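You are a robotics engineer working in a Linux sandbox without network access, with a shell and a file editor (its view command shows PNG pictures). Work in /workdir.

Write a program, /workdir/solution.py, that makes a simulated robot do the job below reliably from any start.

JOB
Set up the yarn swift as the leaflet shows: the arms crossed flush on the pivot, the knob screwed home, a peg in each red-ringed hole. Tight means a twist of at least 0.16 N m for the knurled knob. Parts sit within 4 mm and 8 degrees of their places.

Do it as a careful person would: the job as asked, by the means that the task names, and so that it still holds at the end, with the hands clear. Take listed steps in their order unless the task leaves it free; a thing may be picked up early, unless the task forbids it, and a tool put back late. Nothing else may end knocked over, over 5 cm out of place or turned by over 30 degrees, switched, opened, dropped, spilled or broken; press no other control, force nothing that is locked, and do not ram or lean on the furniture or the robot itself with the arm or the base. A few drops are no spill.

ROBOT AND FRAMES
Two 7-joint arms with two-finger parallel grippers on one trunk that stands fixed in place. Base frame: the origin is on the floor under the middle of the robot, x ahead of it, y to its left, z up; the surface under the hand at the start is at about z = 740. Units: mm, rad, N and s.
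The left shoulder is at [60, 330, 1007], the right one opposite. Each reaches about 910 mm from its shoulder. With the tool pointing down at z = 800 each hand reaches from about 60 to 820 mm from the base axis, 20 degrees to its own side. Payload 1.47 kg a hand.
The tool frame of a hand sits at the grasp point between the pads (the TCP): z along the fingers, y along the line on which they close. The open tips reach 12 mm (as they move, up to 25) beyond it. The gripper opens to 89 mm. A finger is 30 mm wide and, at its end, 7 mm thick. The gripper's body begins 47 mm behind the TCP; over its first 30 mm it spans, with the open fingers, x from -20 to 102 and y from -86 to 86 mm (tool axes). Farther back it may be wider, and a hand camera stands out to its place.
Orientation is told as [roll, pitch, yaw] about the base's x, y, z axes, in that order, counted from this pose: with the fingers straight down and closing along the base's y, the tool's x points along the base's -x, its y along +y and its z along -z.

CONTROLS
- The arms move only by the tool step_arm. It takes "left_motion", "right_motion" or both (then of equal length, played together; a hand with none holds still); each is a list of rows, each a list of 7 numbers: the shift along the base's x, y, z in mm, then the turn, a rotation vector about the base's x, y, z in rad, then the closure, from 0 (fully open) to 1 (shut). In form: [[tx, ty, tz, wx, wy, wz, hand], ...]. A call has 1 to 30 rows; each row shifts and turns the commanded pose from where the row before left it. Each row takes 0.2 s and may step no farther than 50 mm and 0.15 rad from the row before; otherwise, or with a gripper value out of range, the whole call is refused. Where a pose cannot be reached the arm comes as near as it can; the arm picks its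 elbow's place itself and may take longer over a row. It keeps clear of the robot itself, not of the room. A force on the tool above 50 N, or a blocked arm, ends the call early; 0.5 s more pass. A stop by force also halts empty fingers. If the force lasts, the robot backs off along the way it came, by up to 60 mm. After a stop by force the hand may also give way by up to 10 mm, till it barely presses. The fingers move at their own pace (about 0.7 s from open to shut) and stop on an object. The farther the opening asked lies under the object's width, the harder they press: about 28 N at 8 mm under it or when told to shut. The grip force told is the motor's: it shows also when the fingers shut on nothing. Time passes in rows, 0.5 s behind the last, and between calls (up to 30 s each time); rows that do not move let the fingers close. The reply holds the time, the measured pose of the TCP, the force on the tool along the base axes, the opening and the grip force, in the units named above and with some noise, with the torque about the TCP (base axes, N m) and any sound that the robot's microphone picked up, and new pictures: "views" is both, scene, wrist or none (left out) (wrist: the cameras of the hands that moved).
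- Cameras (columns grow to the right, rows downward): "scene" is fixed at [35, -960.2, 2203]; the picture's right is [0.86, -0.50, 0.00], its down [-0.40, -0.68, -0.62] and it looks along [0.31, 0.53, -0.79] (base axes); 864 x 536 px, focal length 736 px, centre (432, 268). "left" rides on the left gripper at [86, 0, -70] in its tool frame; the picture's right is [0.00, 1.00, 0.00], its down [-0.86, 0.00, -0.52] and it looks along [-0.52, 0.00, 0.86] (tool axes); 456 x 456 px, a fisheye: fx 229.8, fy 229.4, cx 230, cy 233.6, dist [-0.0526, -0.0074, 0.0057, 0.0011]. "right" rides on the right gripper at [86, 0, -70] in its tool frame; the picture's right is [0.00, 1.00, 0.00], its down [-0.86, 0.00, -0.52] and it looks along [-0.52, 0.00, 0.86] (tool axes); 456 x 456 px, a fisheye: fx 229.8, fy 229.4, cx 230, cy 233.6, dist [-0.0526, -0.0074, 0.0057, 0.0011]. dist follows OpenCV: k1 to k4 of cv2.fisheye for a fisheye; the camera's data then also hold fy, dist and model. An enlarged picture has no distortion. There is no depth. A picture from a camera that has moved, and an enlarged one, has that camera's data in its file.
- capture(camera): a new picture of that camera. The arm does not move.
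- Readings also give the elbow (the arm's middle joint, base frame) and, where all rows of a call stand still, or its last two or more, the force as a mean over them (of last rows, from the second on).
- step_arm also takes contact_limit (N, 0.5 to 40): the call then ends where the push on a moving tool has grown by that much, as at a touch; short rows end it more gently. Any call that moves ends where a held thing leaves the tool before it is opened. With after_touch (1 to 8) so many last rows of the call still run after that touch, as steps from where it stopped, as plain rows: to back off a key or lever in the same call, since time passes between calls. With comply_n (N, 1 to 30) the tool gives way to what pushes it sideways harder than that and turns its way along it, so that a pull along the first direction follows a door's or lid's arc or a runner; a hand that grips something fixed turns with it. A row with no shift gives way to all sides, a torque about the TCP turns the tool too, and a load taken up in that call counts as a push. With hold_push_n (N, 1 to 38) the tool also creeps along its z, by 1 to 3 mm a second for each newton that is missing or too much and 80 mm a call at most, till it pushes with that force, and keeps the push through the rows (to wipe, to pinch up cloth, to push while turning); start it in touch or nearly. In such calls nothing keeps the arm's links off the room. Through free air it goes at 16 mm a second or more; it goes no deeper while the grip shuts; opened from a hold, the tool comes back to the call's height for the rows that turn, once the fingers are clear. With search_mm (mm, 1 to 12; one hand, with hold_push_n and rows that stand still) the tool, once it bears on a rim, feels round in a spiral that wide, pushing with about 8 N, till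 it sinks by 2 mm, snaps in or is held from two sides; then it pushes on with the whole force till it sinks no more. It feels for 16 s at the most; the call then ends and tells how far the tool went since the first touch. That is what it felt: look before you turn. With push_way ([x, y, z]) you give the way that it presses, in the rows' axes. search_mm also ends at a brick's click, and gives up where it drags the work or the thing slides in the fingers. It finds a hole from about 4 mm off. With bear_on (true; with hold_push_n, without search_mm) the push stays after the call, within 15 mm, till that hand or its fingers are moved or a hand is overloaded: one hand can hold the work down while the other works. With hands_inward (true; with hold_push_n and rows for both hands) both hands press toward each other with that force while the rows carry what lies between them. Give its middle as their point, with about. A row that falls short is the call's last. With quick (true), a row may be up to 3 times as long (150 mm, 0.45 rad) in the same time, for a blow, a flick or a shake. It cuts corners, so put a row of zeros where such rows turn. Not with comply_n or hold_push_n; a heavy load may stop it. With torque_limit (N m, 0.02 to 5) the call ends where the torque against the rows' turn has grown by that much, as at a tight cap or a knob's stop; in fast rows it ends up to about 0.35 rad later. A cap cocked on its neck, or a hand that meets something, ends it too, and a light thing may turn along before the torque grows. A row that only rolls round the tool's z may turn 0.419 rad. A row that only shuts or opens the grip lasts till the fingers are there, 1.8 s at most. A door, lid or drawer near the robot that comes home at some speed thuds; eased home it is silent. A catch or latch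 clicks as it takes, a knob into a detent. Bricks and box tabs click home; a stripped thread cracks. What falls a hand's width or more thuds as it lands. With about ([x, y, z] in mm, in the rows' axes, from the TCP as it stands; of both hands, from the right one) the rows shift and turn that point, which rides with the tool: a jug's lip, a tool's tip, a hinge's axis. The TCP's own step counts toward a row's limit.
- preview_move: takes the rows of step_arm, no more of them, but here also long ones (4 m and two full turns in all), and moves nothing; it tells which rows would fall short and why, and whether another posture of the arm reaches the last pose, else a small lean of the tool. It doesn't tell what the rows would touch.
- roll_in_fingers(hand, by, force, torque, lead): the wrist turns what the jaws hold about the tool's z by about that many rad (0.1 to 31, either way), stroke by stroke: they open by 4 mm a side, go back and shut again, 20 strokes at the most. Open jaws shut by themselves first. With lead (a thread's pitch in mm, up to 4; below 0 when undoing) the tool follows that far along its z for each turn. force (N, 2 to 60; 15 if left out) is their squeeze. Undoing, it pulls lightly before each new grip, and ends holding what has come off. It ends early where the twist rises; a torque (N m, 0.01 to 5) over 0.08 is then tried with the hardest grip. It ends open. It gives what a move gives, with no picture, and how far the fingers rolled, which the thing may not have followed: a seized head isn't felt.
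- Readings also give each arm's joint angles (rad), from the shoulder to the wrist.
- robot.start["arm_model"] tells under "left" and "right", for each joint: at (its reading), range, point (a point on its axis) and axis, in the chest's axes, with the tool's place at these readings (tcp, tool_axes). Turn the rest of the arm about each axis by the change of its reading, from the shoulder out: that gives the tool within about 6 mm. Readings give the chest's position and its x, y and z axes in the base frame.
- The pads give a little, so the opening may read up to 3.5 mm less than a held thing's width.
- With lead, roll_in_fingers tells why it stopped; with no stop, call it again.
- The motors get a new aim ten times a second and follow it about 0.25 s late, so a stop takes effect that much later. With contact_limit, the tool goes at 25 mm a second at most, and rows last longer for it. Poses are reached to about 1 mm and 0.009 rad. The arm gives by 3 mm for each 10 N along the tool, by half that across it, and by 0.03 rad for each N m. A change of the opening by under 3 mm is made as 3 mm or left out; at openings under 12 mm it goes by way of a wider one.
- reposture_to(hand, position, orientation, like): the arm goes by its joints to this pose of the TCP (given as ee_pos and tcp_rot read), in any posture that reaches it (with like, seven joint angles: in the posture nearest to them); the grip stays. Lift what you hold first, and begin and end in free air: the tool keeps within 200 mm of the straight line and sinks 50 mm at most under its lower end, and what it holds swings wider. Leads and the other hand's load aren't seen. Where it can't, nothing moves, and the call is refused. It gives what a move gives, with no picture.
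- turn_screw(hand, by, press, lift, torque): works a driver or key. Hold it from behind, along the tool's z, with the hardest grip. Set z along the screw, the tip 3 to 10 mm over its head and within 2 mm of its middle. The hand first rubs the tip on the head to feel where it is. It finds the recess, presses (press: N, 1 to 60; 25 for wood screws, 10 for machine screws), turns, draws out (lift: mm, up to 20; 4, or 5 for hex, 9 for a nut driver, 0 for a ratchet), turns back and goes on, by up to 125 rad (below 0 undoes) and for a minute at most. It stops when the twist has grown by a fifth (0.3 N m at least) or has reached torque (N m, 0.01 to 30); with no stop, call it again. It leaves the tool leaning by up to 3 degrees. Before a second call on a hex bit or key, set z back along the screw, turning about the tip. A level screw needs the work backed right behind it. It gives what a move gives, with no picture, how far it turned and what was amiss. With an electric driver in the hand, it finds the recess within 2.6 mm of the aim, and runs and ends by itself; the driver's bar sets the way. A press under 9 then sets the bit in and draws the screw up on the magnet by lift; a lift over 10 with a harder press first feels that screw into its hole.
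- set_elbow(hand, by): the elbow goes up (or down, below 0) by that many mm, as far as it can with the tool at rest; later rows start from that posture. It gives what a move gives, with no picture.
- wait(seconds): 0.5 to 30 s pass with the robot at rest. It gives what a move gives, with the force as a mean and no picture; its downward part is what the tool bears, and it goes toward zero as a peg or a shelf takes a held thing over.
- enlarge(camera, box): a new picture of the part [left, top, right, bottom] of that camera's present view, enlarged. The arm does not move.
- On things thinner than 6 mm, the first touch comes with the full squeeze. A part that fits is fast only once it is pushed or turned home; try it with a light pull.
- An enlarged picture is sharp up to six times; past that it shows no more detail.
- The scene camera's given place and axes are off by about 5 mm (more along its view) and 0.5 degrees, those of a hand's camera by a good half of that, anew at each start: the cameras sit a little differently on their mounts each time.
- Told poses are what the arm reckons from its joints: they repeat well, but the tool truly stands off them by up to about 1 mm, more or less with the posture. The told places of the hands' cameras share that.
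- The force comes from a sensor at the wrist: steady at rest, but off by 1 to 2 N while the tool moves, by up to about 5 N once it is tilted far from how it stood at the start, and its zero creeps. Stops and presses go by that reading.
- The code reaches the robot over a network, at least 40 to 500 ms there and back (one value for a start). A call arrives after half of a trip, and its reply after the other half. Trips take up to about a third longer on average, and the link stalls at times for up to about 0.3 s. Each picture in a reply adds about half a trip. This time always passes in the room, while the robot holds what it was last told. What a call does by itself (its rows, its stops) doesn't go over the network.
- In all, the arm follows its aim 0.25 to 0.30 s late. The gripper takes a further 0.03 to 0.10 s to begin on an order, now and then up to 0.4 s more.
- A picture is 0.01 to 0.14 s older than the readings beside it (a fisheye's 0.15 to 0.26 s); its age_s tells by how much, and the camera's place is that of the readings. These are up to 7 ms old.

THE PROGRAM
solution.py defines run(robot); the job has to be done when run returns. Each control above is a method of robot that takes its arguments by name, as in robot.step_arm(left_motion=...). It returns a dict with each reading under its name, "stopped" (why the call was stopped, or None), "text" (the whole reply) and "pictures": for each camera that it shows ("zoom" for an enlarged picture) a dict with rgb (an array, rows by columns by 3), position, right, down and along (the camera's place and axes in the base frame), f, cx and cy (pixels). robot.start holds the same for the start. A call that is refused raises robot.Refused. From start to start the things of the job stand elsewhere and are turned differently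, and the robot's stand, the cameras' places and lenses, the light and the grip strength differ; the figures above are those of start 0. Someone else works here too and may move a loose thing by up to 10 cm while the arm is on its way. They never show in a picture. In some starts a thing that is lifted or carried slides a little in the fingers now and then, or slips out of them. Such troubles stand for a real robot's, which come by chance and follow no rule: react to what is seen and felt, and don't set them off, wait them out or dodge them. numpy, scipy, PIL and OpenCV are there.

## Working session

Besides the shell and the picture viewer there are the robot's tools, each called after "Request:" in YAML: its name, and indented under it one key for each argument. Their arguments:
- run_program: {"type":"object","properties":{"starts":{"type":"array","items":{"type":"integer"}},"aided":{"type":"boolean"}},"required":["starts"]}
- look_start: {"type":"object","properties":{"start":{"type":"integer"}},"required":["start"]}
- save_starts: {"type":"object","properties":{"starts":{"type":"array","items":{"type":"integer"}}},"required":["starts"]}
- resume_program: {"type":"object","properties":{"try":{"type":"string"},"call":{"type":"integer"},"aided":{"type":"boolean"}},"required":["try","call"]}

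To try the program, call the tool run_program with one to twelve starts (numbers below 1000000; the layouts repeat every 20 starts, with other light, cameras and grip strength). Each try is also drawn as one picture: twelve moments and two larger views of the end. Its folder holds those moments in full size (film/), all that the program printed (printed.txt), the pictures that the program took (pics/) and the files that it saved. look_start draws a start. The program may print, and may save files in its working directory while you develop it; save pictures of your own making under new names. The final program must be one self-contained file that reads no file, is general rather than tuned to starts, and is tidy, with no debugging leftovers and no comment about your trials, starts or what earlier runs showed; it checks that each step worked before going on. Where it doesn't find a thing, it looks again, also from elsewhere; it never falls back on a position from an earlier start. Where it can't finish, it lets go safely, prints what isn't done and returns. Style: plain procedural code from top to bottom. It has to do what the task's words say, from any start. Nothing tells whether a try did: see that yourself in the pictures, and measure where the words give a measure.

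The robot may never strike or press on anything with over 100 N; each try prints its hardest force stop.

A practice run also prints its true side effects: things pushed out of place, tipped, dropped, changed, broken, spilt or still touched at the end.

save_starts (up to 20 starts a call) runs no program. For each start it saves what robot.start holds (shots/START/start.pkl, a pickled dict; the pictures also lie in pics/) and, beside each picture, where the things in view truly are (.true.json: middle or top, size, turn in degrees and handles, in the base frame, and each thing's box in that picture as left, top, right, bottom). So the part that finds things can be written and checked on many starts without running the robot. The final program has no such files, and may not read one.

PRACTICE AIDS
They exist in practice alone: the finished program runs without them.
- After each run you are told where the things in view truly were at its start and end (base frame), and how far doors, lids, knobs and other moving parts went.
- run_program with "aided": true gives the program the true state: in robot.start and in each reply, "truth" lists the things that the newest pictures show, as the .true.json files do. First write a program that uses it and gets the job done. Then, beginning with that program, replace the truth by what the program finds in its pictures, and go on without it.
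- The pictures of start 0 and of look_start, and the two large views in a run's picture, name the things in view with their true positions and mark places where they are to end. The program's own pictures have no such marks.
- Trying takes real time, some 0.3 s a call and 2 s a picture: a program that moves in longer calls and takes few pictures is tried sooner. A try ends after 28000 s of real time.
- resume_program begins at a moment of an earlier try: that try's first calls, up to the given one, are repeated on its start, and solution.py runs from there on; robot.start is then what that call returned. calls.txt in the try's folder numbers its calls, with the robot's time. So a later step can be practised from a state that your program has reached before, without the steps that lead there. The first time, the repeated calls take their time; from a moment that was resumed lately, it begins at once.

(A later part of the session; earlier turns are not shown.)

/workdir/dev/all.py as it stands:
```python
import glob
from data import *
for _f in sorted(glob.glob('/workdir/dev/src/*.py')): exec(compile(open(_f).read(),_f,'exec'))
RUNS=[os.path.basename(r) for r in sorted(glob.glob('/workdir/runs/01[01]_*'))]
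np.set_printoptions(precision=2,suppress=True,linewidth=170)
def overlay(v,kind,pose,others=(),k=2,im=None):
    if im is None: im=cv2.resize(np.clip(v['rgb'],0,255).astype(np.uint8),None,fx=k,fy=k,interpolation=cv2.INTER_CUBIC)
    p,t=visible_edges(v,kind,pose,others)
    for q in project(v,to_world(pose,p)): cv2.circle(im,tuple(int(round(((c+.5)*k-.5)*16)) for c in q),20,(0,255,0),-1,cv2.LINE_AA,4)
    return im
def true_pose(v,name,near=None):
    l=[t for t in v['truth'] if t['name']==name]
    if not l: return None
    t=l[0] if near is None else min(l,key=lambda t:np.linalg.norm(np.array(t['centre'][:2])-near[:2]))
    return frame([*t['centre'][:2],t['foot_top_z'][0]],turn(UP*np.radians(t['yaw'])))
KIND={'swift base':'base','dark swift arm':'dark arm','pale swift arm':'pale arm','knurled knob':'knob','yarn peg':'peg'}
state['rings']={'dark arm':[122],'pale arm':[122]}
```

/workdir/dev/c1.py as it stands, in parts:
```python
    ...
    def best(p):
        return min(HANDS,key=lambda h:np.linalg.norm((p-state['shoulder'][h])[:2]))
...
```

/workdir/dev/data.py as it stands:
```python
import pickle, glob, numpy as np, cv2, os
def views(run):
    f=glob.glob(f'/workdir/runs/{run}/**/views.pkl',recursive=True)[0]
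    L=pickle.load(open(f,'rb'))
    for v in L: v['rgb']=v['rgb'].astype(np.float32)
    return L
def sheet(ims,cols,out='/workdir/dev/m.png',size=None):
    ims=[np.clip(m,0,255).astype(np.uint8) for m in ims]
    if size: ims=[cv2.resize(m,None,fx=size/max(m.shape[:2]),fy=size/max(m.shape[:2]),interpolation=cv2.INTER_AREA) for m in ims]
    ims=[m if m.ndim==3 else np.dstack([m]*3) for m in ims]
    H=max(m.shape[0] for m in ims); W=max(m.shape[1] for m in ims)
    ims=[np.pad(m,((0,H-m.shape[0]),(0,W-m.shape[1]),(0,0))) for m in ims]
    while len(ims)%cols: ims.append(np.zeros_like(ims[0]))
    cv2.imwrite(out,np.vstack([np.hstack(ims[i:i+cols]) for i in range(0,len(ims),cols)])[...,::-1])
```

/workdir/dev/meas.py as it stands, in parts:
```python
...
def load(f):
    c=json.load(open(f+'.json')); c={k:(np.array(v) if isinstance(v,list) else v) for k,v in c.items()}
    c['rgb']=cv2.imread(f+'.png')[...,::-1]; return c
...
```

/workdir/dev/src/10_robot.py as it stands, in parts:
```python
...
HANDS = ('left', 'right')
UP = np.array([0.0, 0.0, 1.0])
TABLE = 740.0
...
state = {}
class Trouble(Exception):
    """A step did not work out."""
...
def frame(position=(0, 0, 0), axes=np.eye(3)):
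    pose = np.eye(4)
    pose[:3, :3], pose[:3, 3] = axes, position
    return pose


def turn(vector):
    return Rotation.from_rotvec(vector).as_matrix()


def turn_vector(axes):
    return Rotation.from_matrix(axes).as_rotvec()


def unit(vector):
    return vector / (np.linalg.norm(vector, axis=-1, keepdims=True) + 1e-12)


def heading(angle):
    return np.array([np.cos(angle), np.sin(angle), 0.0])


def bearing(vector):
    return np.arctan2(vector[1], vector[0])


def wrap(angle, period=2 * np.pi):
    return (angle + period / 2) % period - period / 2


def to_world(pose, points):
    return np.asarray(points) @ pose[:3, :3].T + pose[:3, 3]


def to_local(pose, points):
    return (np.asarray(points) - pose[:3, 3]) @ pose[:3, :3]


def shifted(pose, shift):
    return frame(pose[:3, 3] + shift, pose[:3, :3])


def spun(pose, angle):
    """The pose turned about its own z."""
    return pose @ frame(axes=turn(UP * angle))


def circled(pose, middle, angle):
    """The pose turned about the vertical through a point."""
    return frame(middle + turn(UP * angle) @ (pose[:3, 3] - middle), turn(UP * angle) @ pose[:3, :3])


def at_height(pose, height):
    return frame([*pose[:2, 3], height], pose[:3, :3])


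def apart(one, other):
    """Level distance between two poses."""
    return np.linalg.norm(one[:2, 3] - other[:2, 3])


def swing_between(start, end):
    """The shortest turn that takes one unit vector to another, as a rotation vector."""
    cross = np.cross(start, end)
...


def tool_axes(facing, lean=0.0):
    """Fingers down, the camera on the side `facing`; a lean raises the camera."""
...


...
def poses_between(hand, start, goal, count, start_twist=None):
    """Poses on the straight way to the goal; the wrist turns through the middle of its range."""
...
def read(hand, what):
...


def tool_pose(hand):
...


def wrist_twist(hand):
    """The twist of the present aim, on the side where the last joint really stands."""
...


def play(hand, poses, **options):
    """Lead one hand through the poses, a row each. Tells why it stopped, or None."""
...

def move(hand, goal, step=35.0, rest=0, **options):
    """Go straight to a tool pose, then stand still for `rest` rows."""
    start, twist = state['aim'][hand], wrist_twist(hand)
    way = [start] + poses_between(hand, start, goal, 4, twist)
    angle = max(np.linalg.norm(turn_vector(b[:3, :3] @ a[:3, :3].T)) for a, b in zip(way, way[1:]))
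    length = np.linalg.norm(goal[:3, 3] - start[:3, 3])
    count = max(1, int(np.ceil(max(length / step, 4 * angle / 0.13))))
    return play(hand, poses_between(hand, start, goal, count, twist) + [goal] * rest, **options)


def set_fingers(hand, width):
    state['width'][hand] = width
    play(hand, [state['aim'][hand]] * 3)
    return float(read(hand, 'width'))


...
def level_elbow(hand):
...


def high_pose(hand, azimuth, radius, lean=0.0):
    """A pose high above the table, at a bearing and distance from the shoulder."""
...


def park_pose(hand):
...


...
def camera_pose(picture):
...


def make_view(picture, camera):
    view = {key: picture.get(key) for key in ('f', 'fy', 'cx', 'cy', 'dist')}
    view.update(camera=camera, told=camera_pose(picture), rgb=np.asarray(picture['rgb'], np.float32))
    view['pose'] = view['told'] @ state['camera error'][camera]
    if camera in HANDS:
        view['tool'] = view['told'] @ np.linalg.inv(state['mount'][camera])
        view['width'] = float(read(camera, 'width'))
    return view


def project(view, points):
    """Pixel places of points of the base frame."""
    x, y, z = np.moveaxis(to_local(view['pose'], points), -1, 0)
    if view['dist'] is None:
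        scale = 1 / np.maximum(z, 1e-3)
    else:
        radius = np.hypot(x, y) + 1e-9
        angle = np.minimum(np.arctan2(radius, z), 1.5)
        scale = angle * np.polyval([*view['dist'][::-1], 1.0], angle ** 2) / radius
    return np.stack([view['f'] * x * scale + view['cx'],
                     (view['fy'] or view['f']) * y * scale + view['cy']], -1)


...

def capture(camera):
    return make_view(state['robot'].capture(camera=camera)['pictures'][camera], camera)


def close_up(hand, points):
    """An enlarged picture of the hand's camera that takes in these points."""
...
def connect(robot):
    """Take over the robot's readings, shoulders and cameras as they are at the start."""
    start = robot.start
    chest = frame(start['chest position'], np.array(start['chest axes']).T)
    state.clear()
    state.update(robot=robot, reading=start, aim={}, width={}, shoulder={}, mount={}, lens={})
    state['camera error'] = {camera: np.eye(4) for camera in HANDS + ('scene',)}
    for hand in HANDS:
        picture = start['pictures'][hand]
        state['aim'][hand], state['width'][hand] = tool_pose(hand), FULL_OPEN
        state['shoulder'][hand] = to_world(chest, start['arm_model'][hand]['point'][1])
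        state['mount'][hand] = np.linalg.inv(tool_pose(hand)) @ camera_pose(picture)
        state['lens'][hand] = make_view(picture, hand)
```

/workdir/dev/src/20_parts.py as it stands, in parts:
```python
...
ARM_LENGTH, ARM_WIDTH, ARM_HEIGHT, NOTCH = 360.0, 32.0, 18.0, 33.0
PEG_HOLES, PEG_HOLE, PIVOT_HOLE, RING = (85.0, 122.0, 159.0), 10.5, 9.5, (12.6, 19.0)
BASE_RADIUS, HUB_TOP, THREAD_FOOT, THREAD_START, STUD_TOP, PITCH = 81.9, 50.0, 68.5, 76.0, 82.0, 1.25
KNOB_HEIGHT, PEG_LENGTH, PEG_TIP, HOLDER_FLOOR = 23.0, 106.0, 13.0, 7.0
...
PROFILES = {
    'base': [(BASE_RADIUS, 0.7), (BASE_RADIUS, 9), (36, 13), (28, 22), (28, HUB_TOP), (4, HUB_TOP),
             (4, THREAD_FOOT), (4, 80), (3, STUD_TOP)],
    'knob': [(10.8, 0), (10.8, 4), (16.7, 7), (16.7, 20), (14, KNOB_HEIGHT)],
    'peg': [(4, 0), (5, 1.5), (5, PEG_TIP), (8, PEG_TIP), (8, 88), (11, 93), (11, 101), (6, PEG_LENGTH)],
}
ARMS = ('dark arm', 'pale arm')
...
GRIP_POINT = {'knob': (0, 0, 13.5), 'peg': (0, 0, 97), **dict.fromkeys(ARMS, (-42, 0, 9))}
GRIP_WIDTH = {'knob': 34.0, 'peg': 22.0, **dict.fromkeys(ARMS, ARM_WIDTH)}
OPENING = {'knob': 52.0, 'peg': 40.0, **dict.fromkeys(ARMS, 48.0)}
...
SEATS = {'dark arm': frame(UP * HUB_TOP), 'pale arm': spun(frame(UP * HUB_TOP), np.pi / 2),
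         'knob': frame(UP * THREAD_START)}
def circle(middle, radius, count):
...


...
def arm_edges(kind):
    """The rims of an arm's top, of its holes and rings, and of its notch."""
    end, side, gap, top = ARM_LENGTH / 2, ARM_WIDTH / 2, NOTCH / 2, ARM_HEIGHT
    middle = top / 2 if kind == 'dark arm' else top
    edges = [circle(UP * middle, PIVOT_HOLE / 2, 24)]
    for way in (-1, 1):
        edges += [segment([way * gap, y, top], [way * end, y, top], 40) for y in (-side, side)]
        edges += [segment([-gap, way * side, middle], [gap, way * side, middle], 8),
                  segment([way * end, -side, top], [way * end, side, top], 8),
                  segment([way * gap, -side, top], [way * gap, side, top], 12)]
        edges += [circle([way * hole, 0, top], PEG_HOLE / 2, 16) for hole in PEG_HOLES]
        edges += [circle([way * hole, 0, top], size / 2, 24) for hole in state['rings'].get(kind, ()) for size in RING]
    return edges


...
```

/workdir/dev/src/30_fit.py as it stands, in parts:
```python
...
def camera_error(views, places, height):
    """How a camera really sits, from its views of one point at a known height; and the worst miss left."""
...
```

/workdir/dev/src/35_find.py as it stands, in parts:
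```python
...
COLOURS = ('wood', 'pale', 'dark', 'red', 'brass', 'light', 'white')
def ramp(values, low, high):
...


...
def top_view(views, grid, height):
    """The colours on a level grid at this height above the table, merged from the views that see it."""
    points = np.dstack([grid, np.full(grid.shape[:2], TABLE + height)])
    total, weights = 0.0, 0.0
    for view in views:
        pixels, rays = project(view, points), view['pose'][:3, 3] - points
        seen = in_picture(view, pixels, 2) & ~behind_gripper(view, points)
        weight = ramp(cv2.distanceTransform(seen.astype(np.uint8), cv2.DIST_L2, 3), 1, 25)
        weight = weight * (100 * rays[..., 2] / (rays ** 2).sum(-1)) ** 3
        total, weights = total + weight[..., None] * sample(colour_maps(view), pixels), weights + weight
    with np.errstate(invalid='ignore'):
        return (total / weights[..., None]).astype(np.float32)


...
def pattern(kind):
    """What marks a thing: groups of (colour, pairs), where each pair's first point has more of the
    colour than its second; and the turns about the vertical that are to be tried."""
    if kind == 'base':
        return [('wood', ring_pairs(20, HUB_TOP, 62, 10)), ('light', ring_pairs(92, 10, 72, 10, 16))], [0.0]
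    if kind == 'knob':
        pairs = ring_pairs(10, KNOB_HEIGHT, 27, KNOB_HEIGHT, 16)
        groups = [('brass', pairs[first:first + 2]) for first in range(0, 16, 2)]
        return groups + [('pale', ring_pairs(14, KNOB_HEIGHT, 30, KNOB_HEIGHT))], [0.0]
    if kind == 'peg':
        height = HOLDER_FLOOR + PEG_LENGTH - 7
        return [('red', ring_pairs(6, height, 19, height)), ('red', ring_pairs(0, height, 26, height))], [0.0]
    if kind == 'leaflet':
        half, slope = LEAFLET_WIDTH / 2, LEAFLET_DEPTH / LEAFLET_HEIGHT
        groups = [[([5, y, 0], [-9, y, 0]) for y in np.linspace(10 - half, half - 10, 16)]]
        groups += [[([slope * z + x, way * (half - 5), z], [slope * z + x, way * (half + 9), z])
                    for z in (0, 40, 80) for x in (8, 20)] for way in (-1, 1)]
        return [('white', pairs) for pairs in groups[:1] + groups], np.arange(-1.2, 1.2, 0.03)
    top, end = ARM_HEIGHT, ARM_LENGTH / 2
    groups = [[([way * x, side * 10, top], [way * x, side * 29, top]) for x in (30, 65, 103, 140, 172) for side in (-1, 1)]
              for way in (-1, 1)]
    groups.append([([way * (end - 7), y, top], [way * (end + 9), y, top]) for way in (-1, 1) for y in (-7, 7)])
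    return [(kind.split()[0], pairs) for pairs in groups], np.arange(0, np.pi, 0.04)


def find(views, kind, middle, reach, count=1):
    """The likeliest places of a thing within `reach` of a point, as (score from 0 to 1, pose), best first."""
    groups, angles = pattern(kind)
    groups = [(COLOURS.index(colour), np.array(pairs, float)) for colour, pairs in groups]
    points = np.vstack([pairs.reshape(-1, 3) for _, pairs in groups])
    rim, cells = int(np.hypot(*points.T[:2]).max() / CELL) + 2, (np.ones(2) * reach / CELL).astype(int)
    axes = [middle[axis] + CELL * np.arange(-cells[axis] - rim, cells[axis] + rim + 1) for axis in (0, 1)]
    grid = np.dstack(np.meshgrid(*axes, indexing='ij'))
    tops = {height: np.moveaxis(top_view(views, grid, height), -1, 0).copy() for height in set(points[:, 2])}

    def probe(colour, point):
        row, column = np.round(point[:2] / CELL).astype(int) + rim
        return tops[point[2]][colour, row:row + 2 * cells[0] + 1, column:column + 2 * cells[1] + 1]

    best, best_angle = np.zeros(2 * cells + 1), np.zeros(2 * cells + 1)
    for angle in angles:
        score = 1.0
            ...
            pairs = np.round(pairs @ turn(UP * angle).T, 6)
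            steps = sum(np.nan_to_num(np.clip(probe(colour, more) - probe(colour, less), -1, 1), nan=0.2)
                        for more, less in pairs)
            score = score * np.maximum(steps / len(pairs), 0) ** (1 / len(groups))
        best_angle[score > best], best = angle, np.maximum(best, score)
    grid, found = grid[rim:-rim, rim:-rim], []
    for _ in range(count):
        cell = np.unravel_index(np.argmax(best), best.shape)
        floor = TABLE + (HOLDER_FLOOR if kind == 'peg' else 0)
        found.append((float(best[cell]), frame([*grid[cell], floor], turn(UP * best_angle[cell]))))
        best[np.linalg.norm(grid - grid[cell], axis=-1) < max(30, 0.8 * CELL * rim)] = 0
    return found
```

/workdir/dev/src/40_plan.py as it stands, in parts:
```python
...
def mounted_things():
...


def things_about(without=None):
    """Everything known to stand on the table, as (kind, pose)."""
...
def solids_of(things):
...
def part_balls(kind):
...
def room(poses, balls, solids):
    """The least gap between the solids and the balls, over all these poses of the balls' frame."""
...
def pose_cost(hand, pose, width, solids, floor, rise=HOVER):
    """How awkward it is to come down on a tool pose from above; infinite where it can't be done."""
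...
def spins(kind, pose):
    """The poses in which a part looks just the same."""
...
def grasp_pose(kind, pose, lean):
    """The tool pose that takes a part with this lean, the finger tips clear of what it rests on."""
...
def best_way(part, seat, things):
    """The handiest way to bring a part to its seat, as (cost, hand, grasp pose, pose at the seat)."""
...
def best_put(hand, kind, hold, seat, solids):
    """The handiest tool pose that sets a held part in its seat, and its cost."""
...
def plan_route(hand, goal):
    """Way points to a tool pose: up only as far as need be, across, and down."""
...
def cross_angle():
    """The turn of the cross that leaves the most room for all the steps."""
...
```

```bash
cd /workdir/dev; python - <<'E'
s=open('src/10_robot.py').read()
a=s.index("def move(hand"); b=s.index("def set_fingers")
s=s[:a]+'''def move(hand, *goals, step=35.0, rest=1, **options):
    """Go in straight lines through the tool poses, standing still for `rest` rows at each."""
    start, twist, poses = state['aim'][hand], wrist_twist(hand), []
    for goal in goals:
        way = [start] + poses_between(hand, start, goal, 4, twist)
        angle = max(np.linalg.norm(turn_vector(b[:3, :3] @ a[:3, :3].T)) for a, b in zip(way, way[1:]))
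        count = int(np.ceil(max(np.linalg.norm(goal[:3, 3] - start[:3, 3]) / step, 4 * angle / 0.13) - 1e-3))
        if count:
            poses += poses_between(hand, start, goal, count, twist) + [goal] * rest
            start, twist = goal, None
    return play(hand, poses, **options)


'''+s[b:]
s=s.replace('''        view['width'] = float(read(camera, 'width'))
''','''        view['width'], view['held'] = float(read(camera, 'width')), state['held'].get(camera)
''')
s=s.replace("mount={}, lens={})","mount={}, lens={}, held={})")
s=s.replace('''    state['camera error'] = {camera: np.eye(4) for camera in HANDS + ('scene',)}''','''    state['camera error'] = {hand: np.eye(4) for hand in HANDS}''')
a=s.index("def make_view"); b=s.index("def project")
s=s[:a]+'''def make_view(picture, hand):
    view = {key: picture.get(key) for key in ('f', 'fy', 'cx', 'cy', 'dist')}
    told = camera_pose(picture)
    view.update(rgb=np.asarray(picture['rgb'], np.float32), told=told, pose=told @ state['camera error'][hand],
                tool=told @ np.linalg.inv(state['mount'][hand]), width=float(read(hand, 'width')),
                held=state['held'].get(hand))
    return view


'''+s[b:]
s=s.replace('''def capture(camera):
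    return make_view(state['robot'].capture(camera=camera)['pictures'][camera], camera)''','''def capture(hand):
    return make_view(state['robot'].capture(camera=hand)['pictures'][hand], hand)''')
open('src/10_robot.py','w').write(s)

s=open('src/20_parts.py').read()
s=s.replace("        edges += [circle([way * hole, 0, top], size / 2, 24) for hole in state['rings'].get(kind, ()) for size in RING]\n    return edges",
"    return edges + [circle([x, 0, top], size / 2, 24) for x in state['rings'].get(kind, ()) for size in RING]")
open('src/20_parts.py','w').write(s)

s=open('src/35_find.py').read()
s=s.replace('''        weight = ramp(cv2.dist''','''        if view['held']:
            balls = part_balls(view['held']['kind'])
            for middle, radius in zip(to_world(view['tool'] @ view['held']['hold'], balls[:, :3]), balls[:, 3]):
                line = view['pose'][:3, 3] - middle
                seen &= unit(rays) @ unit(line) < np.cos((radius + 4) / np.linalg.norm(line))
        weight = ramp(cv2.dist''')
s=s.replace("def find(views, kind, middle, reach, count=1):","def find(views, kind, middle, reach, count=1, floor=0.0):")
s=s.replace("top_view(views, grid, height), -1, 0)","top_view(views, grid, floor + height), -1, 0)")
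s=s.replace("""        floor = TABLE + (HOLDER_FLOOR if kind == 'peg' else 0)
        found.append((float(best[cell]), frame([*grid[cell], floor], turn(UP * best_angle[cell]))))""","""        found.append((float(best[cell]), frame([*grid[cell], TABLE + floor], turn(UP * best_angle[cell]))))""")
s=s.replace("height = HOLDER_FLOOR + PEG_LENGTH - 7","height = PEG_LENGTH - 7")
open('src/35_find.py','w').write(s)
E
sed -i "s/\[122\]/[-122,122]/g" all.py
cat > src/50_look.py <<'E'


# ---------------------------------------------------------------- moving about

def check_hold(hand, stop=None):
    held = state['held'].get(hand)
    if held and (read(hand, 'width') < GRIP_WIDTH[held['kind']] - 9 or 'left the tool' in (stop or '')):
        del state['held'][hand]
        state['dropped'] = to_world(tool_pose(hand) @ held['hold'], GRIP_POINT[held['kind']])
        raise Trouble(f'the {held["kind"]} slipped out of the fingers')


def go(hand, *goals, **options):
    """A move through free air: whatever stops it is trouble."""
    stop = move(hand, *goals, **options)
    check_hold(hand, stop)
    if stop:
        raise Trouble(f'the {hand} hand was stopped: {stop}')


def sink(hand, goal, step, force):
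    """Go gently to a pose, or until the hand meets something. Tells whether it got there."""
    stop = move(hand, goal, step=step, rest=0, contact_limit=force)
    check_hold(hand, stop)
    return stop is None


def steer(hand, goal, point=(0, 0, 0), within=0.35):
    """Correct the aim until a point of the tool stands, by the readings, where the goal has it."""
    for _ in range(5):
        here = tool_pose(hand)
        miss, skew = to_world(goal, point) - to_world(here, point), turn_vector(goal[:3, :3] @ here[:3, :3].T)
        state['aim'][hand] = here
        if np.linalg.norm(miss * [1, 1, 0.4]) < within and np.linalg.norm(skew) < 0.008:
            return
        go(hand, goal if np.linalg.norm(skew) > 0.006 else shifted(here, miss), step=8)


def travel(hand, goal):
    """Take a hand to a pose round all that stands in the way, with the other hand parked."""
    if state['busy'] not in (None, hand):
        park(state['busy'])
    state['busy'], state['aim'][hand] = hand, tool_pose(hand)
    go(hand, *plan_route(hand, goal), step=25 if hand in state['held'] else 40)


def park(hand):
    travel(hand, park_pose(hand))
    level_elbow(hand)
    state['busy'] = None


def vantage(hand, point, distance, twist):
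    """A free pose from which the hand's camera sees a point from this distance, or None."""
    solids = solids_of(things_about())
    for lean in (0, 0.25, 0.5, 0.75):
        axes = tool_axes(bearing(point - state['shoulder'][hand]) + twist, lean)
        pose = frame(point - axes @ (state['mount'][hand][:3, 3] + distance * unit(np.array([-0.25, 0, 1]))), axes)
        if pose_cost(hand, pose, state['width'][hand], solids, TABLE, 10) < 1.5:
            return pose
    return None


# ---------------------------------------------------------------- knowing where things are

ENOUGH = {'base': 0.5, 'dark arm': 0.55, 'pale arm': 0.55, 'knob': 0.76, 'peg': 0.75, 'leaflet': 0.5}
COUNT = {'dark arm': 1, 'pale arm': 1, 'knob': 1, 'peg': 4}


def is_mounted(kind):
    return any(kind == other for other, _ in state['mounted'])


def note_swift(views, middle, reach):
    """Find the base, and the cross on it, in wide views. Tells whether they were found."""
    score, pose = find(views, 'base', middle, reach)[0]
    if score < ENOUGH['base']:
        return False
    angle = bearing(state['swift'][:3, 0])
    if is_mounted('dark arm'):
        score, arm = find(views, 'dark arm', pose[:3, 3], 10, floor=HUB_TOP)[0]
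        angle += wrap(bearing(arm[:3, 0]) - angle, np.pi) * (score > 0.3)
    state['swift'] = spun(pose, angle)
    return True


def note_parts(views, kind, middle, reach):
    """Find the loose parts of a kind in wide views. Tells how many were found."""
    others = [part for part in state['loose'] if part['kind'] != kind]
    taken = solids_of(mounted_things() + [(part['kind'], part['pose']) for part in others])
    wanted = COUNT[kind] - sum(kind == other for other, _ in state['mounted'])
    found = [pose for score, pose in find(views, kind, middle, reach, COUNT[kind] + 4, HOLDER_FLOOR * (kind == 'peg'))
             if score > ENOUGH[kind] and room([pose], part_balls(kind) * [1, 1, 1, 0.5], taken) > 0][:wanted]
    if found:
        state['loose'] = others + [{'kind': kind, 'pose': pose} for pose in found]
        if kind == 'peg':
            state['scenery'] = [thing for thing in state['scenery'] if thing[0] != 'holder']
            state['scenery'] += [('holder', pose) for pose in found]
    return len(found)


def survey():
    """Sweep both cameras high over the table and find everything that is not in a hand."""
    middle, reach, views = [560, 100], [420, 750], []
    for radius, lean in ((400, 0.4), (470, 0.5), (330, 0.1)):
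        for hand, side in zip(HANDS, (1, -1)):
            for azimuth in side * np.linspace(0.6, -0.6, 5):
                travel(hand, high_pose(hand, azimuth, radius, lean))
                views.append(capture(hand))
        found = [note_swift(views, middle, reach)]
        found += [is_mounted(kind) and kind != 'peg' or note_parts(views, kind, middle, reach) for kind in COUNT]
        if all(found):
            break
    state['scenery'] = [thing for thing in state['scenery'] if thing[0] != 'leaflet']
    state['scenery'] += [('leaflet', pose) for score, pose in find(views, 'leaflet', middle, reach, 3)
                         if score > ENOUGH['leaflet']]
    if not found[0]:
        raise Trouble('the base was not found')


def look_around(point, hand=None):
    """Wide views of a place from two sides."""
    point = np.array([*point[:2], TABLE])
    hand = hand or min(HANDS, key=lambda name: np.linalg.norm(point - state['shoulder'][name]))
    views = []
    for twists in ((0.8, 0.4), (-0.8, -0.4, 0.0)):
        poses = [pose for twist in twists if (pose := vantage(hand, point, 350, twist)) is not None]
        if poses:
            travel(hand, poses[0])
            views.append(capture(hand))
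    return views


def find_again(kind, near):
    """Look for a part round the place where it was, and failing that, everywhere."""
    views = look_around(near)
    if not (views and note_parts(views, kind, near, 230)):
        state['loose'] = [part for part in state['loose'] if part['kind'] != kind]
        survey()


def find_swift_again(hand):
    views = look_around(state['swift'][:3, 3], hand)
    if not (views and note_swift(views, state['swift'][:3, 3], 150)):
        raise Trouble('the base was not found again')


def inspect(hand, kind, pose, spread, spot=None):
    """Measure a standing thing in a close-up of one spot of it. Gives its pose or None, and the view."""
    if spot is None:
        spot = UP * {'base': HUB_TOP, 'knob': 15, 'peg': 80}.get(kind, ARM_HEIGHT)
    half = {'base': (48, 48, 30), 'knob': (26, 26, 10), 'peg': (18, 18, 35)}.get(kind, (42, 30, 0))
    corners = [spot + np.multiply(half, (x, y, z)) for x, y in ((1, 0), (-1, 0), (0, 1), (0, -1)) for z in (-1, 1)]
    view = close_up(hand, to_world(pose, corners))
    others = [(other, place) for other, place in mounted_things() if other != kind and other != 'peg']
    if view['held']:
        others.append((view['held']['kind'], view['tool'] @ view['held']['hold']))
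    found, share = fit(view, kind, pose, spread, spot, others)
    return found if share > 0.55 else None, view


def inspect_hold(hand):
    """Measure how the part sits in the fingers."""
    held = state['held'][hand]
    kind, pose = held['kind'], tool_pose(hand) @ held['hold']
    spots = {'knob': [(x, y, 12) for x in (-27, 27) for y in (-22, 22)],
             'peg': [(x, 0, z) for x in (-16, 16) for z in (-4, PEG_LENGTH)]}.get(kind, [(-25, 0, 18), (60, 0, 18)])
    view = close_up(hand, to_world(pose, spots))
    for slack in (1, 3):
        spread = [2.5 * slack, 0.7, 2 * slack, 0.007, 0.03 * slack, 0.01 * (kind in ARMS)]
        found, share = fit(view, kind, view['tool'] @ held['hold'], spread, GRIP_POINT[kind])
        if share > 0.55:
            held['hold'] = np.linalg.inv(view['tool']) @ found
            return True
    return False


def calibrate(hand, kind, pose):
    """Learn how the hand's camera sits from views of one thing with the wrist turned three ways.
    Gives the thing's pose, or None if it could not be seen well or did not stay still."""
    spot = UP * (HUB_TOP if kind == 'base' else PROFILES[kind][-1][1] if kind in PROFILES else ARM_HEIGHT)
    height, views, places = to_world(pose, spot)[2], [], []
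    for twists in ((1.4, 1.0, 0.6), (0.0,), (-1.4, -1.0, -0.6)):
        stands = [stand for twist in twists if (stand := vantage(hand, to_world(pose, spot), 165, twist)) is not None]
        if stands:
            travel(hand, stands[0])
            pose, view = inspect(hand, kind, pose, [4, 4, 3, 0.004, 0.004, 0.03 * (kind in ARMS)])
            if pose is None:
                return None
            views.append(view)
            places.append(to_world(pose, spot))
    if len(views) < 3:
        return None
    error, miss = camera_error(views, places, height)
    if miss > 0.9:
        return None
    state['camera error'][hand] = error
    state['calibrated'].add(hand)
    return views[-1]['told'] @ error @ np.linalg.inv(views[-1]['pose']) @ pose


def ring_seats(hand):
    """The seats of the pegs: on each half of each arm, the hole with the most red round it."""
    views, seats = look_around(state['swift'][:3, 3], hand), []
    note_swift(views, state['swift'][:3, 3], 150)
    for kind in ARMS:
        state['rings'][kind] = []
        for way in (-1, 1):
            spots = [[(way * hole + x, y, 0) for x in np.arange(-14, 15, 2) for y in np.arange(-14, 15, 2)] for hole in PEG_HOLES]
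            grid = to_world(state['swift'] @ SEATS[kind], spots)[..., :2]
            red = top_view(views, grid, HUB_TOP + ARM_HEIGHT)[..., COLOURS.index('red')]
            state['rings'][kind].append(way * PEG_HOLES[np.argmax(np.nan_to_num(red).sum(1))])
            seats.append(SEATS[kind] @ frame([state['rings'][kind][-1], 0, ARM_HEIGHT - PEG_TIP]))
    return seats
E
cat > src/60_job.py <<'E'


# ---------------------------------------------------------------- the steps

# For each part: the heights above its seat at which it is lined up before a narrow place,
# and where it is held (ahead, aside, up) while the camera looks past it at the seat.
GATES = {'dark arm': (34.5,), 'pale arm': (25.5, 11.5), 'knob': (8.5,), 'peg': (16.5,)}
LOOKOUT = {'knob': (-22, 0, 42), 'peg': (-10, 0, 34), **dict.fromkeys(ARMS, (0, 65, 46))}


def fetch(kind, seat):
    """Pick up a loose part of this kind in a way that suits its seat. Gives the hand."""
    for _ in range(8):
        parts = [part for part in state['loose'] if part['kind'] == kind]
        if not parts:
            raise Trouble(f'no loose {kind} was found')
        ways = [(best_way(part, state['swift'] @ seat, things_about(part)), part) for part in parts]
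        (cost, hand, grasp, _), part = min(ways, key=lambda way: way[0][0])
        if not np.isfinite(cost):
            raise Trouble(f'no hand can bring the {kind} to its place')
        if hand not in state['calibrated']:
            calibrate(hand, kind, part['pose'])
        hold = np.linalg.inv(grasp) @ min(spins(kind, part['pose']), key=lambda pose: abs(pose[:3, 1] - grasp[:3, 1] * -1).sum())
        state['width'][hand] = OPENING[kind]
        travel(hand, shifted(grasp, UP * HOVER))
        tilt = 0.015 if kind == 'peg' else 0.004
        pose, _ = inspect(hand, kind, grasp @ hold, [4, 4, 1.5, tilt, tilt, 0.03 * (kind in ARMS)])
        if pose is None:
            find_again(kind, part['pose'][:3, 3])
            continue
        shift, part['pose'] = apart(pose, part['pose']), pose
        if shift < 10:
            break
    else:
        raise Trouble(f'the {kind} could not be made out')
    grasp = pose @ np.linalg.inv(hold)
    go(hand, shifted(grasp, UP * 28), step=15)
    steer(hand, shifted(grasp, UP * 28), within=0.7)
    if not sink(hand, grasp, 4, 5) and tool_pose(hand)[2, 3] > grasp[2, 3] + 2.5:
        raise Trouble(f'the fingers met something on the way down to the {kind}')
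    if abs(set_fingers(hand, 0) - GRIP_WIDTH[kind] + 1) > 3:
        raise Trouble(f'the fingers did not close on the {kind}')
    state['loose'] = [other for other in state['loose'] if other is not part]
    state['held'][hand] = {'kind': kind, 'hold': np.linalg.inv(tool_pose(hand)) @ pose, 'from': pose}
    go(hand, shifted(state['aim'][hand], UP * 25), step=6)
    return hand


def lined_up(kind, hold, seat, tool):
    """The tool pose near this one that has the held part right in its seat."""
    part = tool @ hold
    if kind in ARMS:
        return max(spins(kind, seat), key=lambda pose: pose[:3, 0] @ part[:3, 0]) @ np.linalg.inv(hold)
    return frame(seat[:3, 3], turn(swing_between(part[:3, 2], UP)) @ part[:3, :3]) @ np.linalg.inv(hold)


def sight_seat(hand, seat):
    """Hold the part beside its seat and measure both. Gives the tool pose that seats it."""
    held = state['held'][hand]
    kind = held['kind']
    if kind == 'peg':
        bed = min(ARMS, key=lambda arm: abs(to_local(SEATS[arm], seat[:3, 3])[1]))
        spot = to_local(SEATS[bed], seat[:3, 3]) + UP * PEG_TIP
    else:
        bed, spot = 'dark arm' if kind == 'pale arm' else 'base', None
    bed_seat = SEATS.get(bed, np.eye(4))
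    spread = [4, 4, 1, 0.004, 0.004, 0] if bed == 'base' else [4, 4, 2, 0.012, 0.012, 0.04]
    for _ in range(6):
        solids = solids_of(things_about())
        cost, put = best_put(hand, kind, held['hold'], state['swift'] @ seat, solids)
        if not np.isfinite(cost):
            raise Trouble(f'the place of the {kind} is out of reach')
        stands = [shifted(put, turn(UP * bearing(put[:3, 0])) @ np.multiply(LOOKOUT[kind], (1, side, 1))) for side in (-1, 1)]
        stands.sort(key=lambda stand: 100 * pose_cost(hand, stand, OPENING[kind], solids, TABLE, 0) + apart(stand, state['aim'][hand]) / 5)
        travel(hand, stands[0])
        if not inspect_hold(hand):
            continue
        found, _ = inspect(hand, bed, state['swift'] @ bed_seat, spread, spot)
        if found is None:
            find_swift_again(hand)
            continue
        swift = found @ np.linalg.inv(bed_seat)
        shift = apart(swift @ seat, state['swift'] @ seat)
        state['swift'] = frame([*swift[:2, 3], TABLE], turn(UP * bearing(swift[:3, 0])))
        if shift < 10:
            return lined_up(kind, held['hold'], swift @ seat, tool_pose(hand))
    raise Trouble(f'the place of the {kind} could not be made out')


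def lower_in(hand, put, force):
    """Lower the held part through its narrow places. Tells whether it came down to its seat."""
    held = state['held'][hand]
    height = tool_pose(hand)[2, 3] - put[2, 3]
    gates = GATES[held['kind']]
    gates = gates[max(0, sum(gate > height for gate in gates) - 1):]
    go(hand, at_height(state['aim'][hand], put[2, 3] + max(height, gates[0])), shifted(put, UP * gates[0]), step=10)
    for gate, below in zip(gates, gates[1:] + (-5 if held['kind'] == 'peg' else -2,)):
        steer(hand, shifted(put, UP * gate), held['hold'][:3, 3])
        if not sink(hand, shifted(state['aim'][hand], UP * (below - gate)), 1.2, force):
            break
    return tool_pose(hand)[2, 3] - put[2, 3] < 2.5


def set_in(hand, seat):
    """Set the held part in its seat, tapping round the measured place if it doesn't go in at once."""
    for attempt in range(4):
        put = sight_seat(hand, seat)
        go(hand, at_height(put, state['aim'][hand][2, 3]), step=15)
        taps = [0.4 * (attempt + 1) * heading(attempt + 2 * np.pi * tap / 6) for tap in range(6 * (attempt > 0))]
        for offset in [np.zeros(3)] * 2 + taps:
            if lower_in(hand, shifted(put, offset), 4):
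                return
        go(hand, at_height(state['aim'][hand], put[2, 3] + LOOKOUT[state['held'][hand]['kind']][2]), step=8)
    raise Trouble(f'the {state["held"][hand]["kind"]} would not go in')


def let_go(hand):
    """Open the fingers and draw them off upward."""
    held = state['held'].pop(hand, None)
    set_fingers(hand, OPENING[held['kind']] if held else max(state['width'][hand], OPENING['knob']))
    go(hand, shifted(state['aim'][hand], UP * HOVER), step=12)


def sits_right(hand, kind, seat):
    """Whether a close-up shows the part in its seat."""
    pose = state['swift'] @ seat
    tilt = 0.03 if kind == 'peg' else 0.012
    found, _ = inspect(hand, kind, pose, [2.5, 2.5, 3, tilt, tilt, 0.03 * (kind in ARMS)])
    return found is not None and abs(found[2, 3] - pose[2, 3]) < 3.5 and found[2, 2] > np.cos(0.1)


def mount(kind, seat):
    hand = fetch(kind, seat)
    set_in(hand, seat)
    let_go(hand)
    if not sits_right(hand, kind, seat):
        raise Trouble(f'the {kind} does not sit right')
    state['mounted'].append((kind, seat))
    return hand


def free_turn(hand, pose, middle, way, solids):
    """How far the hand can circle round the knob from this pose, one way."""
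    angle = 0.0
    while angle < 4.0 and np.isfinite(pose_cost(hand, circled(pose, middle, way * (angle + 0.15)), OPENING['knob'], solids, pose[2, 3] - 30, 0)):
        angle += 0.15
    return angle


def knob_twist(hand, middle):
    """The torque with which the knob resists a clockwise turn, read at rest."""
    play(hand, [state['aim'][hand]] * 3)
    lever = (tool_pose(hand)[:3, 3] - middle) / 1000
    return read(hand, 'torque')[2] + np.cross(lever, read(hand, 'wrist_force'))[2], read(hand, 'wrist_force')


def screw_home():
    """Turn the knob down, stroke by stroke, and tighten it."""
    index = [kind for kind, _ in state['mounted']].index('knob')
    pose = state['swift'] @ state['mounted'][index][1]
    solids = solids_of([thing for thing in things_about() if thing[0] not in ('knob', 'base')])
    options = []
    for hand in HANDS:
        for lean in (0, 0.2, 0.4):
            grasp = grasp_pose('knob', spun(frame(pose[:3, 3]), bearing(pose[:3, 3] - state['shoulder'][hand])), lean)
            if np.isfinite(pose_cost(hand, grasp, OPENING['knob'], solids, pose[2, 3])):
                back, ahead = (min(free_turn(hand, grasp, pose[:3, 3], way, solids), 2.0) for way in (1, -1))
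                options.append((back + ahead - 3 * lean + 0.1 * (hand == state['busy']), hand, grasp, back, ahead))
    _, hand, grasp, back, ahead = max(options, key=lambda option: option[0])
    state['width'][hand] = OPENING['knob']
    travel(hand, shifted(grasp, UP * HOVER))
    found, _ = inspect(hand, 'knob', pose, [3, 3, 2, 0.004, 0.004, 0])
    middle = found[:3, 3]
    start = circled(shifted(grasp, middle - pose[:3, 3]), middle, back)
    go(hand, shifted(start, UP * HOVER), shifted(start, UP * 28))
    steer(hand, shifted(start, UP * 28))
    sink(hand, shifted(state['aim'][hand], -UP * 28), 4, 5)
    start, turned = state['aim'][hand], 0.0

    def along(angle, turned):
        return shifted(circled(start, middle, -angle), -UP * min(turned * PITCH / (2 * np.pi), THREAD_START - THREAD_FOOT + 0.5))

    for stroke in range(30):
        zero = knob_twist(hand, middle)[0]
        w = set_fingers(hand, 0)
        angles = np.arange(0.13, back + ahead, 0.13)
        stop = play(hand, [along(angle, turned + angle) for angle in angles], torque_limit=0.1)
        angle = -wrap(bearing(tool_pose(hand)[:3, 0]) - bearing(start[:3, 0]) + 2.5) + 2.5
        turned += angle
        print('stroke', round(turned / 6.283, 2), w, stop and stop[:40], round(zero, 3), knob_twist(hand, middle))
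        if stop:
            break
        set_fingers(hand, 44)
        play(hand, [along(share * angle, turned) for share in np.linspace(1, 0, len(angles))[1:]])
    for _ in range(20):
        angle += 0.04
        play(hand, [along(angle, turned)])
        twist = knob_twist(hand, middle)
        print('tight', twist)
        if twist[0] - zero > 0.23:
            break
    let_go(hand)
    state['mounted'][index] = ('knob', frame(UP * THREAD_FOOT))
    print(sits_right(hand, 'knob', state['mounted'][index][1]))
    return hand


def run(robot):
    connect(robot)
    state.update(swift=frame([0, 0, -TABLE]), mounted=[('base', np.eye(4))], loose=[], scenery=[], rings={},
                 busy=None, calibrated=set())
    for hand in HANDS:
        park(hand)
    survey()
    for hand in HANDS[::-1]:
        for _ in range(2):
            if vantage(hand, state['swift'][:3, 3] + UP * HUB_TOP, 165, 1.0) is None or hand in state['calibrated']:
                break
            pose = calibrate(hand, 'base', state['swift'])
            if pose is None:
                find_swift_again(hand)
            else:
                state['swift'] = frame([*pose[:2, 3], TABLE])
    state['swift'] = frame(state['swift'][:3, 3], turn(UP * cross_angle()))
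    for kind in ARMS + ('knob',):
        mount(kind, SEATS[kind])
    hand = screw_home()
    seats = ring_seats(hand)
    holder = np.mean([part['pose'][:3, 3] for part in state['loose']], 0)
    for seat in sorted(seats, key=lambda seat: -np.linalg.norm((state['swift'] @ seat)[:3, 3] - holder)):
        mount('peg', seat)
    park(state['busy'])
E
cat > spy.py <<'E'


# ---- development only
import pickle, traceback
_LOG = {'fits': [], 'finds': [], 'lines': []}
def _say(*a, show=False):
    line = f"{state['reading'].get('clock', 0):.0f}s " + ' '.join(str(np.round(x, 2).tolist()) if isinstance(x, (np.ndarray, float, np.floating)) else str(x) for x in a)
    _LOG['lines'].append(line)
    if show: print(line)
def _slim(v):
    v = {k: x for k, x in v.items() if k != 'colours'}; v['rgb'] = v['rgb'].astype(np.uint8); v['held'] = v['held'] and dict(v['held']); return v
def _wrap(name, after):
    f = globals()[name]
    def g(*a, **k):
        try:
            r = f(*a, **k)
        except Trouble as t:
            if not getattr(t, 'said', 0): _say('TROUBLE in', name, t, show=True); t.said = 1
            raise
        after(r, *a, **k); return r
    globals()[name] = g
def _fit(r, view, kind, guess, spread, pivot=(0, 0, 0), others=()):
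    _LOG['fits'].append(dict(view=_slim(view), kind=kind, guess=guess, spread=spread, pivot=pivot, others=others, pose=r[0], share=r[1], rings=dict(state['rings']), truth=_TR[-1]))
    _say(' fit', len(_LOG['fits']) - 1, kind, 'held' if view['held'] and view['held']['kind'] == kind else '', r[1], 'd', to_local(guess, to_world(r[0], pivot)) - pivot, np.degrees(turn_vector(guess[:3, :3].T @ r[0][:3, :3])), 'at', r[0][:3, 3])
_wrap('fit', _fit)
_wrap('capture', lambda r, h: _LOG['finds'].append(dict(_slim(r), truth=_TR[-1], clock=state['reading'].get('clock'))))
_wrap('find', lambda r, v, k, *a, **kw: _say(' find', k, 'views to', len(_LOG['finds']), [(round(s, 2), int(p[0, 3]), int(p[1, 3])) for s, p in r[:5]]))
_wrap('calibrate', lambda r, h, k, p: _say('calibrate', h, k, r is not None, state['camera error'][h][:3, 3]))
_wrap('cross_angle', lambda r: _say('cross', np.degrees(r)))
_wrap('fetch', lambda r, k, s: _say('fetched', k, r, 'w', read(r, 'width'), 'lean', np.arcsin(tool_pose(r)[2, 0]), 'twist', wrist_twist(r)))
_wrap('steer', lambda r, h, g, point=(0, 0, 0), **k: _say(' steer', to_world(tool_pose(h), point) - to_world(g, point)))
_wrap('lower_in', lambda r, h, put, f: _say(' lower', r, 'at', tool_pose(h)[:3, 3] - put[:3, 3], 'F', read(h, 'wrist_force')))
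_wrap('play', lambda r, h, p, **k: r and _say(' stop', h, r[:70], tool_pose(h)[:3, 3]))
_wrap('sits_right', lambda r, h, k, s: _say('sits', k, r))
for _n in ('go', 'travel', 'sight_seat', 'set_in', 'survey'): _wrap(_n, lambda r, *a, **k: None)
_TR = [None]
_run = run
def run(robot):
    for n in ('capture', 'enlarge'):
        def w(f=getattr(robot, n), **k):
            r = f(**k); _TR.append(r.get('truth')); return r
        setattr(robot, n, w)
    try:
        _run(robot)
    except Exception:
        _say(traceback.format_exc()[-900:], show=True)
    pickle.dump(_LOG, open('log.pkl', 'wb')); open('log.txt', 'w').write('\n'.join(_LOG['lines']) + '\n')
E
cat > build.sh <<'E'
#!/bin/bash
cd /workdir/dev; cat src/*.py > ../solution.py; [ "$1" = dev ] && cat spy.py >> ../solution.py; python -m py_compile ../solution.py && wc -l ../solution.py
E
chmod +x build.sh; ./build.sh dev
python - <<'E'
import pickle
for s in range(20):
    d=pickle.load(open(f'/workdir/shots/{s}/start.pkl','rb')); print(s,d['left_ee_pos'],d['left_tcp_rot'],d['right_ee_pos'],d['right_tcp_rot'])
E
```

```text
1241 ../solution.py
0 [387.6, 56.5, 1084.8] [-0.003, -0.002, 0.0] [389.6, -250.4, 1061.4] [-0.004, -0.004, 0.002]
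1 [424.7, 184.4, 1024.8] [0.0, 0.0, 0.0] [427.1, -178.4, 1064.9] [0.0, -0.002, 0.0]
2 [451.2, 102.1, 999.4] [0.0, 0.0, 0.0] [408.1, -218.8, 1070.8] [0.0, 0.0, -0.002]
3 [476.8, 240.9, 1004.7] [0.0, -0.002, 0.0] [437.1, -154.2, 1057.3] [0.001, -0.002, 0.0]
4 [390.6, 31.3, 1068.5] [0.0, 0.0, 0.0] [407.2, -433.3, 1030.7] [0.0, 0.0, 0.0]
5 [362.5, 149.3, 1088.8] [0.0, 0.0, 0.0] [433.4, -162.4, 1069.3] [-0.002, 0.0, -0.002]
6 [392.1, 246.0, 1094.1] [0.0, 0.0, 0.002] [468.1, -646.0, 1047.6] [0.0, 0.0, 0.0]
7 [441.4, 137.9, 1028.5] [0.0, 0.0, -0.002] [485.7, -375.1, 1008.5] [0.0, 0.0, 0.0]
8 [444.3, 128.0, 1000.7] [0.0, 0.002, 0.0] [394.8, -242.0, 1042.8] [-0.002, 0.0, -0.004]
9 [441.1, 139.9, 1039.7] [0.0, 0.0, 0.0] [409.2, -216.5, 1078.0] [0.0, 0.0, 0.0]
10 [423.0, 188.6, 1080.7] [-0.002, -0.002, 0.0] [449.1, -668.2, 1024.1] [0.002, 0.002, 0.0]
11 [383.6, 259.6, 1071.4] [0.0, 0.0, 0.0] [370.4, -127.0, 1092.9] [0.002, 0.0, -0.002]
12 [330.7, 460.9, 997.5] [0.0, 0.0, 0.002] [457.6, 68.5, 1032.8] [0.0, 0.0, 0.002]
13 [443.5, 131.4, 1002.4] [0.0, 0.0, -0.002] [549.8, -311.0, 1012.7] [0.0, -0.002, 0.0]
14 [462.7, 9.5, 1082.0] [0.0, 0.0, 0.0] [458.7, -439.7, 998.1] [0.002, 0.0, -0.002]
15 [381.8, 87.3, 1076.7] [0.002, 0.0, 0.0] [416.5, -202.9, 1055.9] [-0.002, -0.001, -0.004]
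16 [384.5, 74.4, 1078.0] [0.0, 0.002, 0.0] [391.6, -246.7, 1087.3] [0.002, 0.0, 0.0]
17 [460.8, 44.3, 1002.2] [0.0, 0.0, 0.0] [482.8, -453.6, 997.0] [0.0, 0.0, 0.0]
18 [389.6, 37.8, 1094.6] [-0.002, -0.002, -0.002] [479.7, -278.1, 998.3] [0.0, 0.0, -0.002]
19 [487.0, 115.4, 1022.4] [0.0, 0.0, -0.002] [433.2, -301.4, 1049.4] [0.0, 0.0, -0.002]
```

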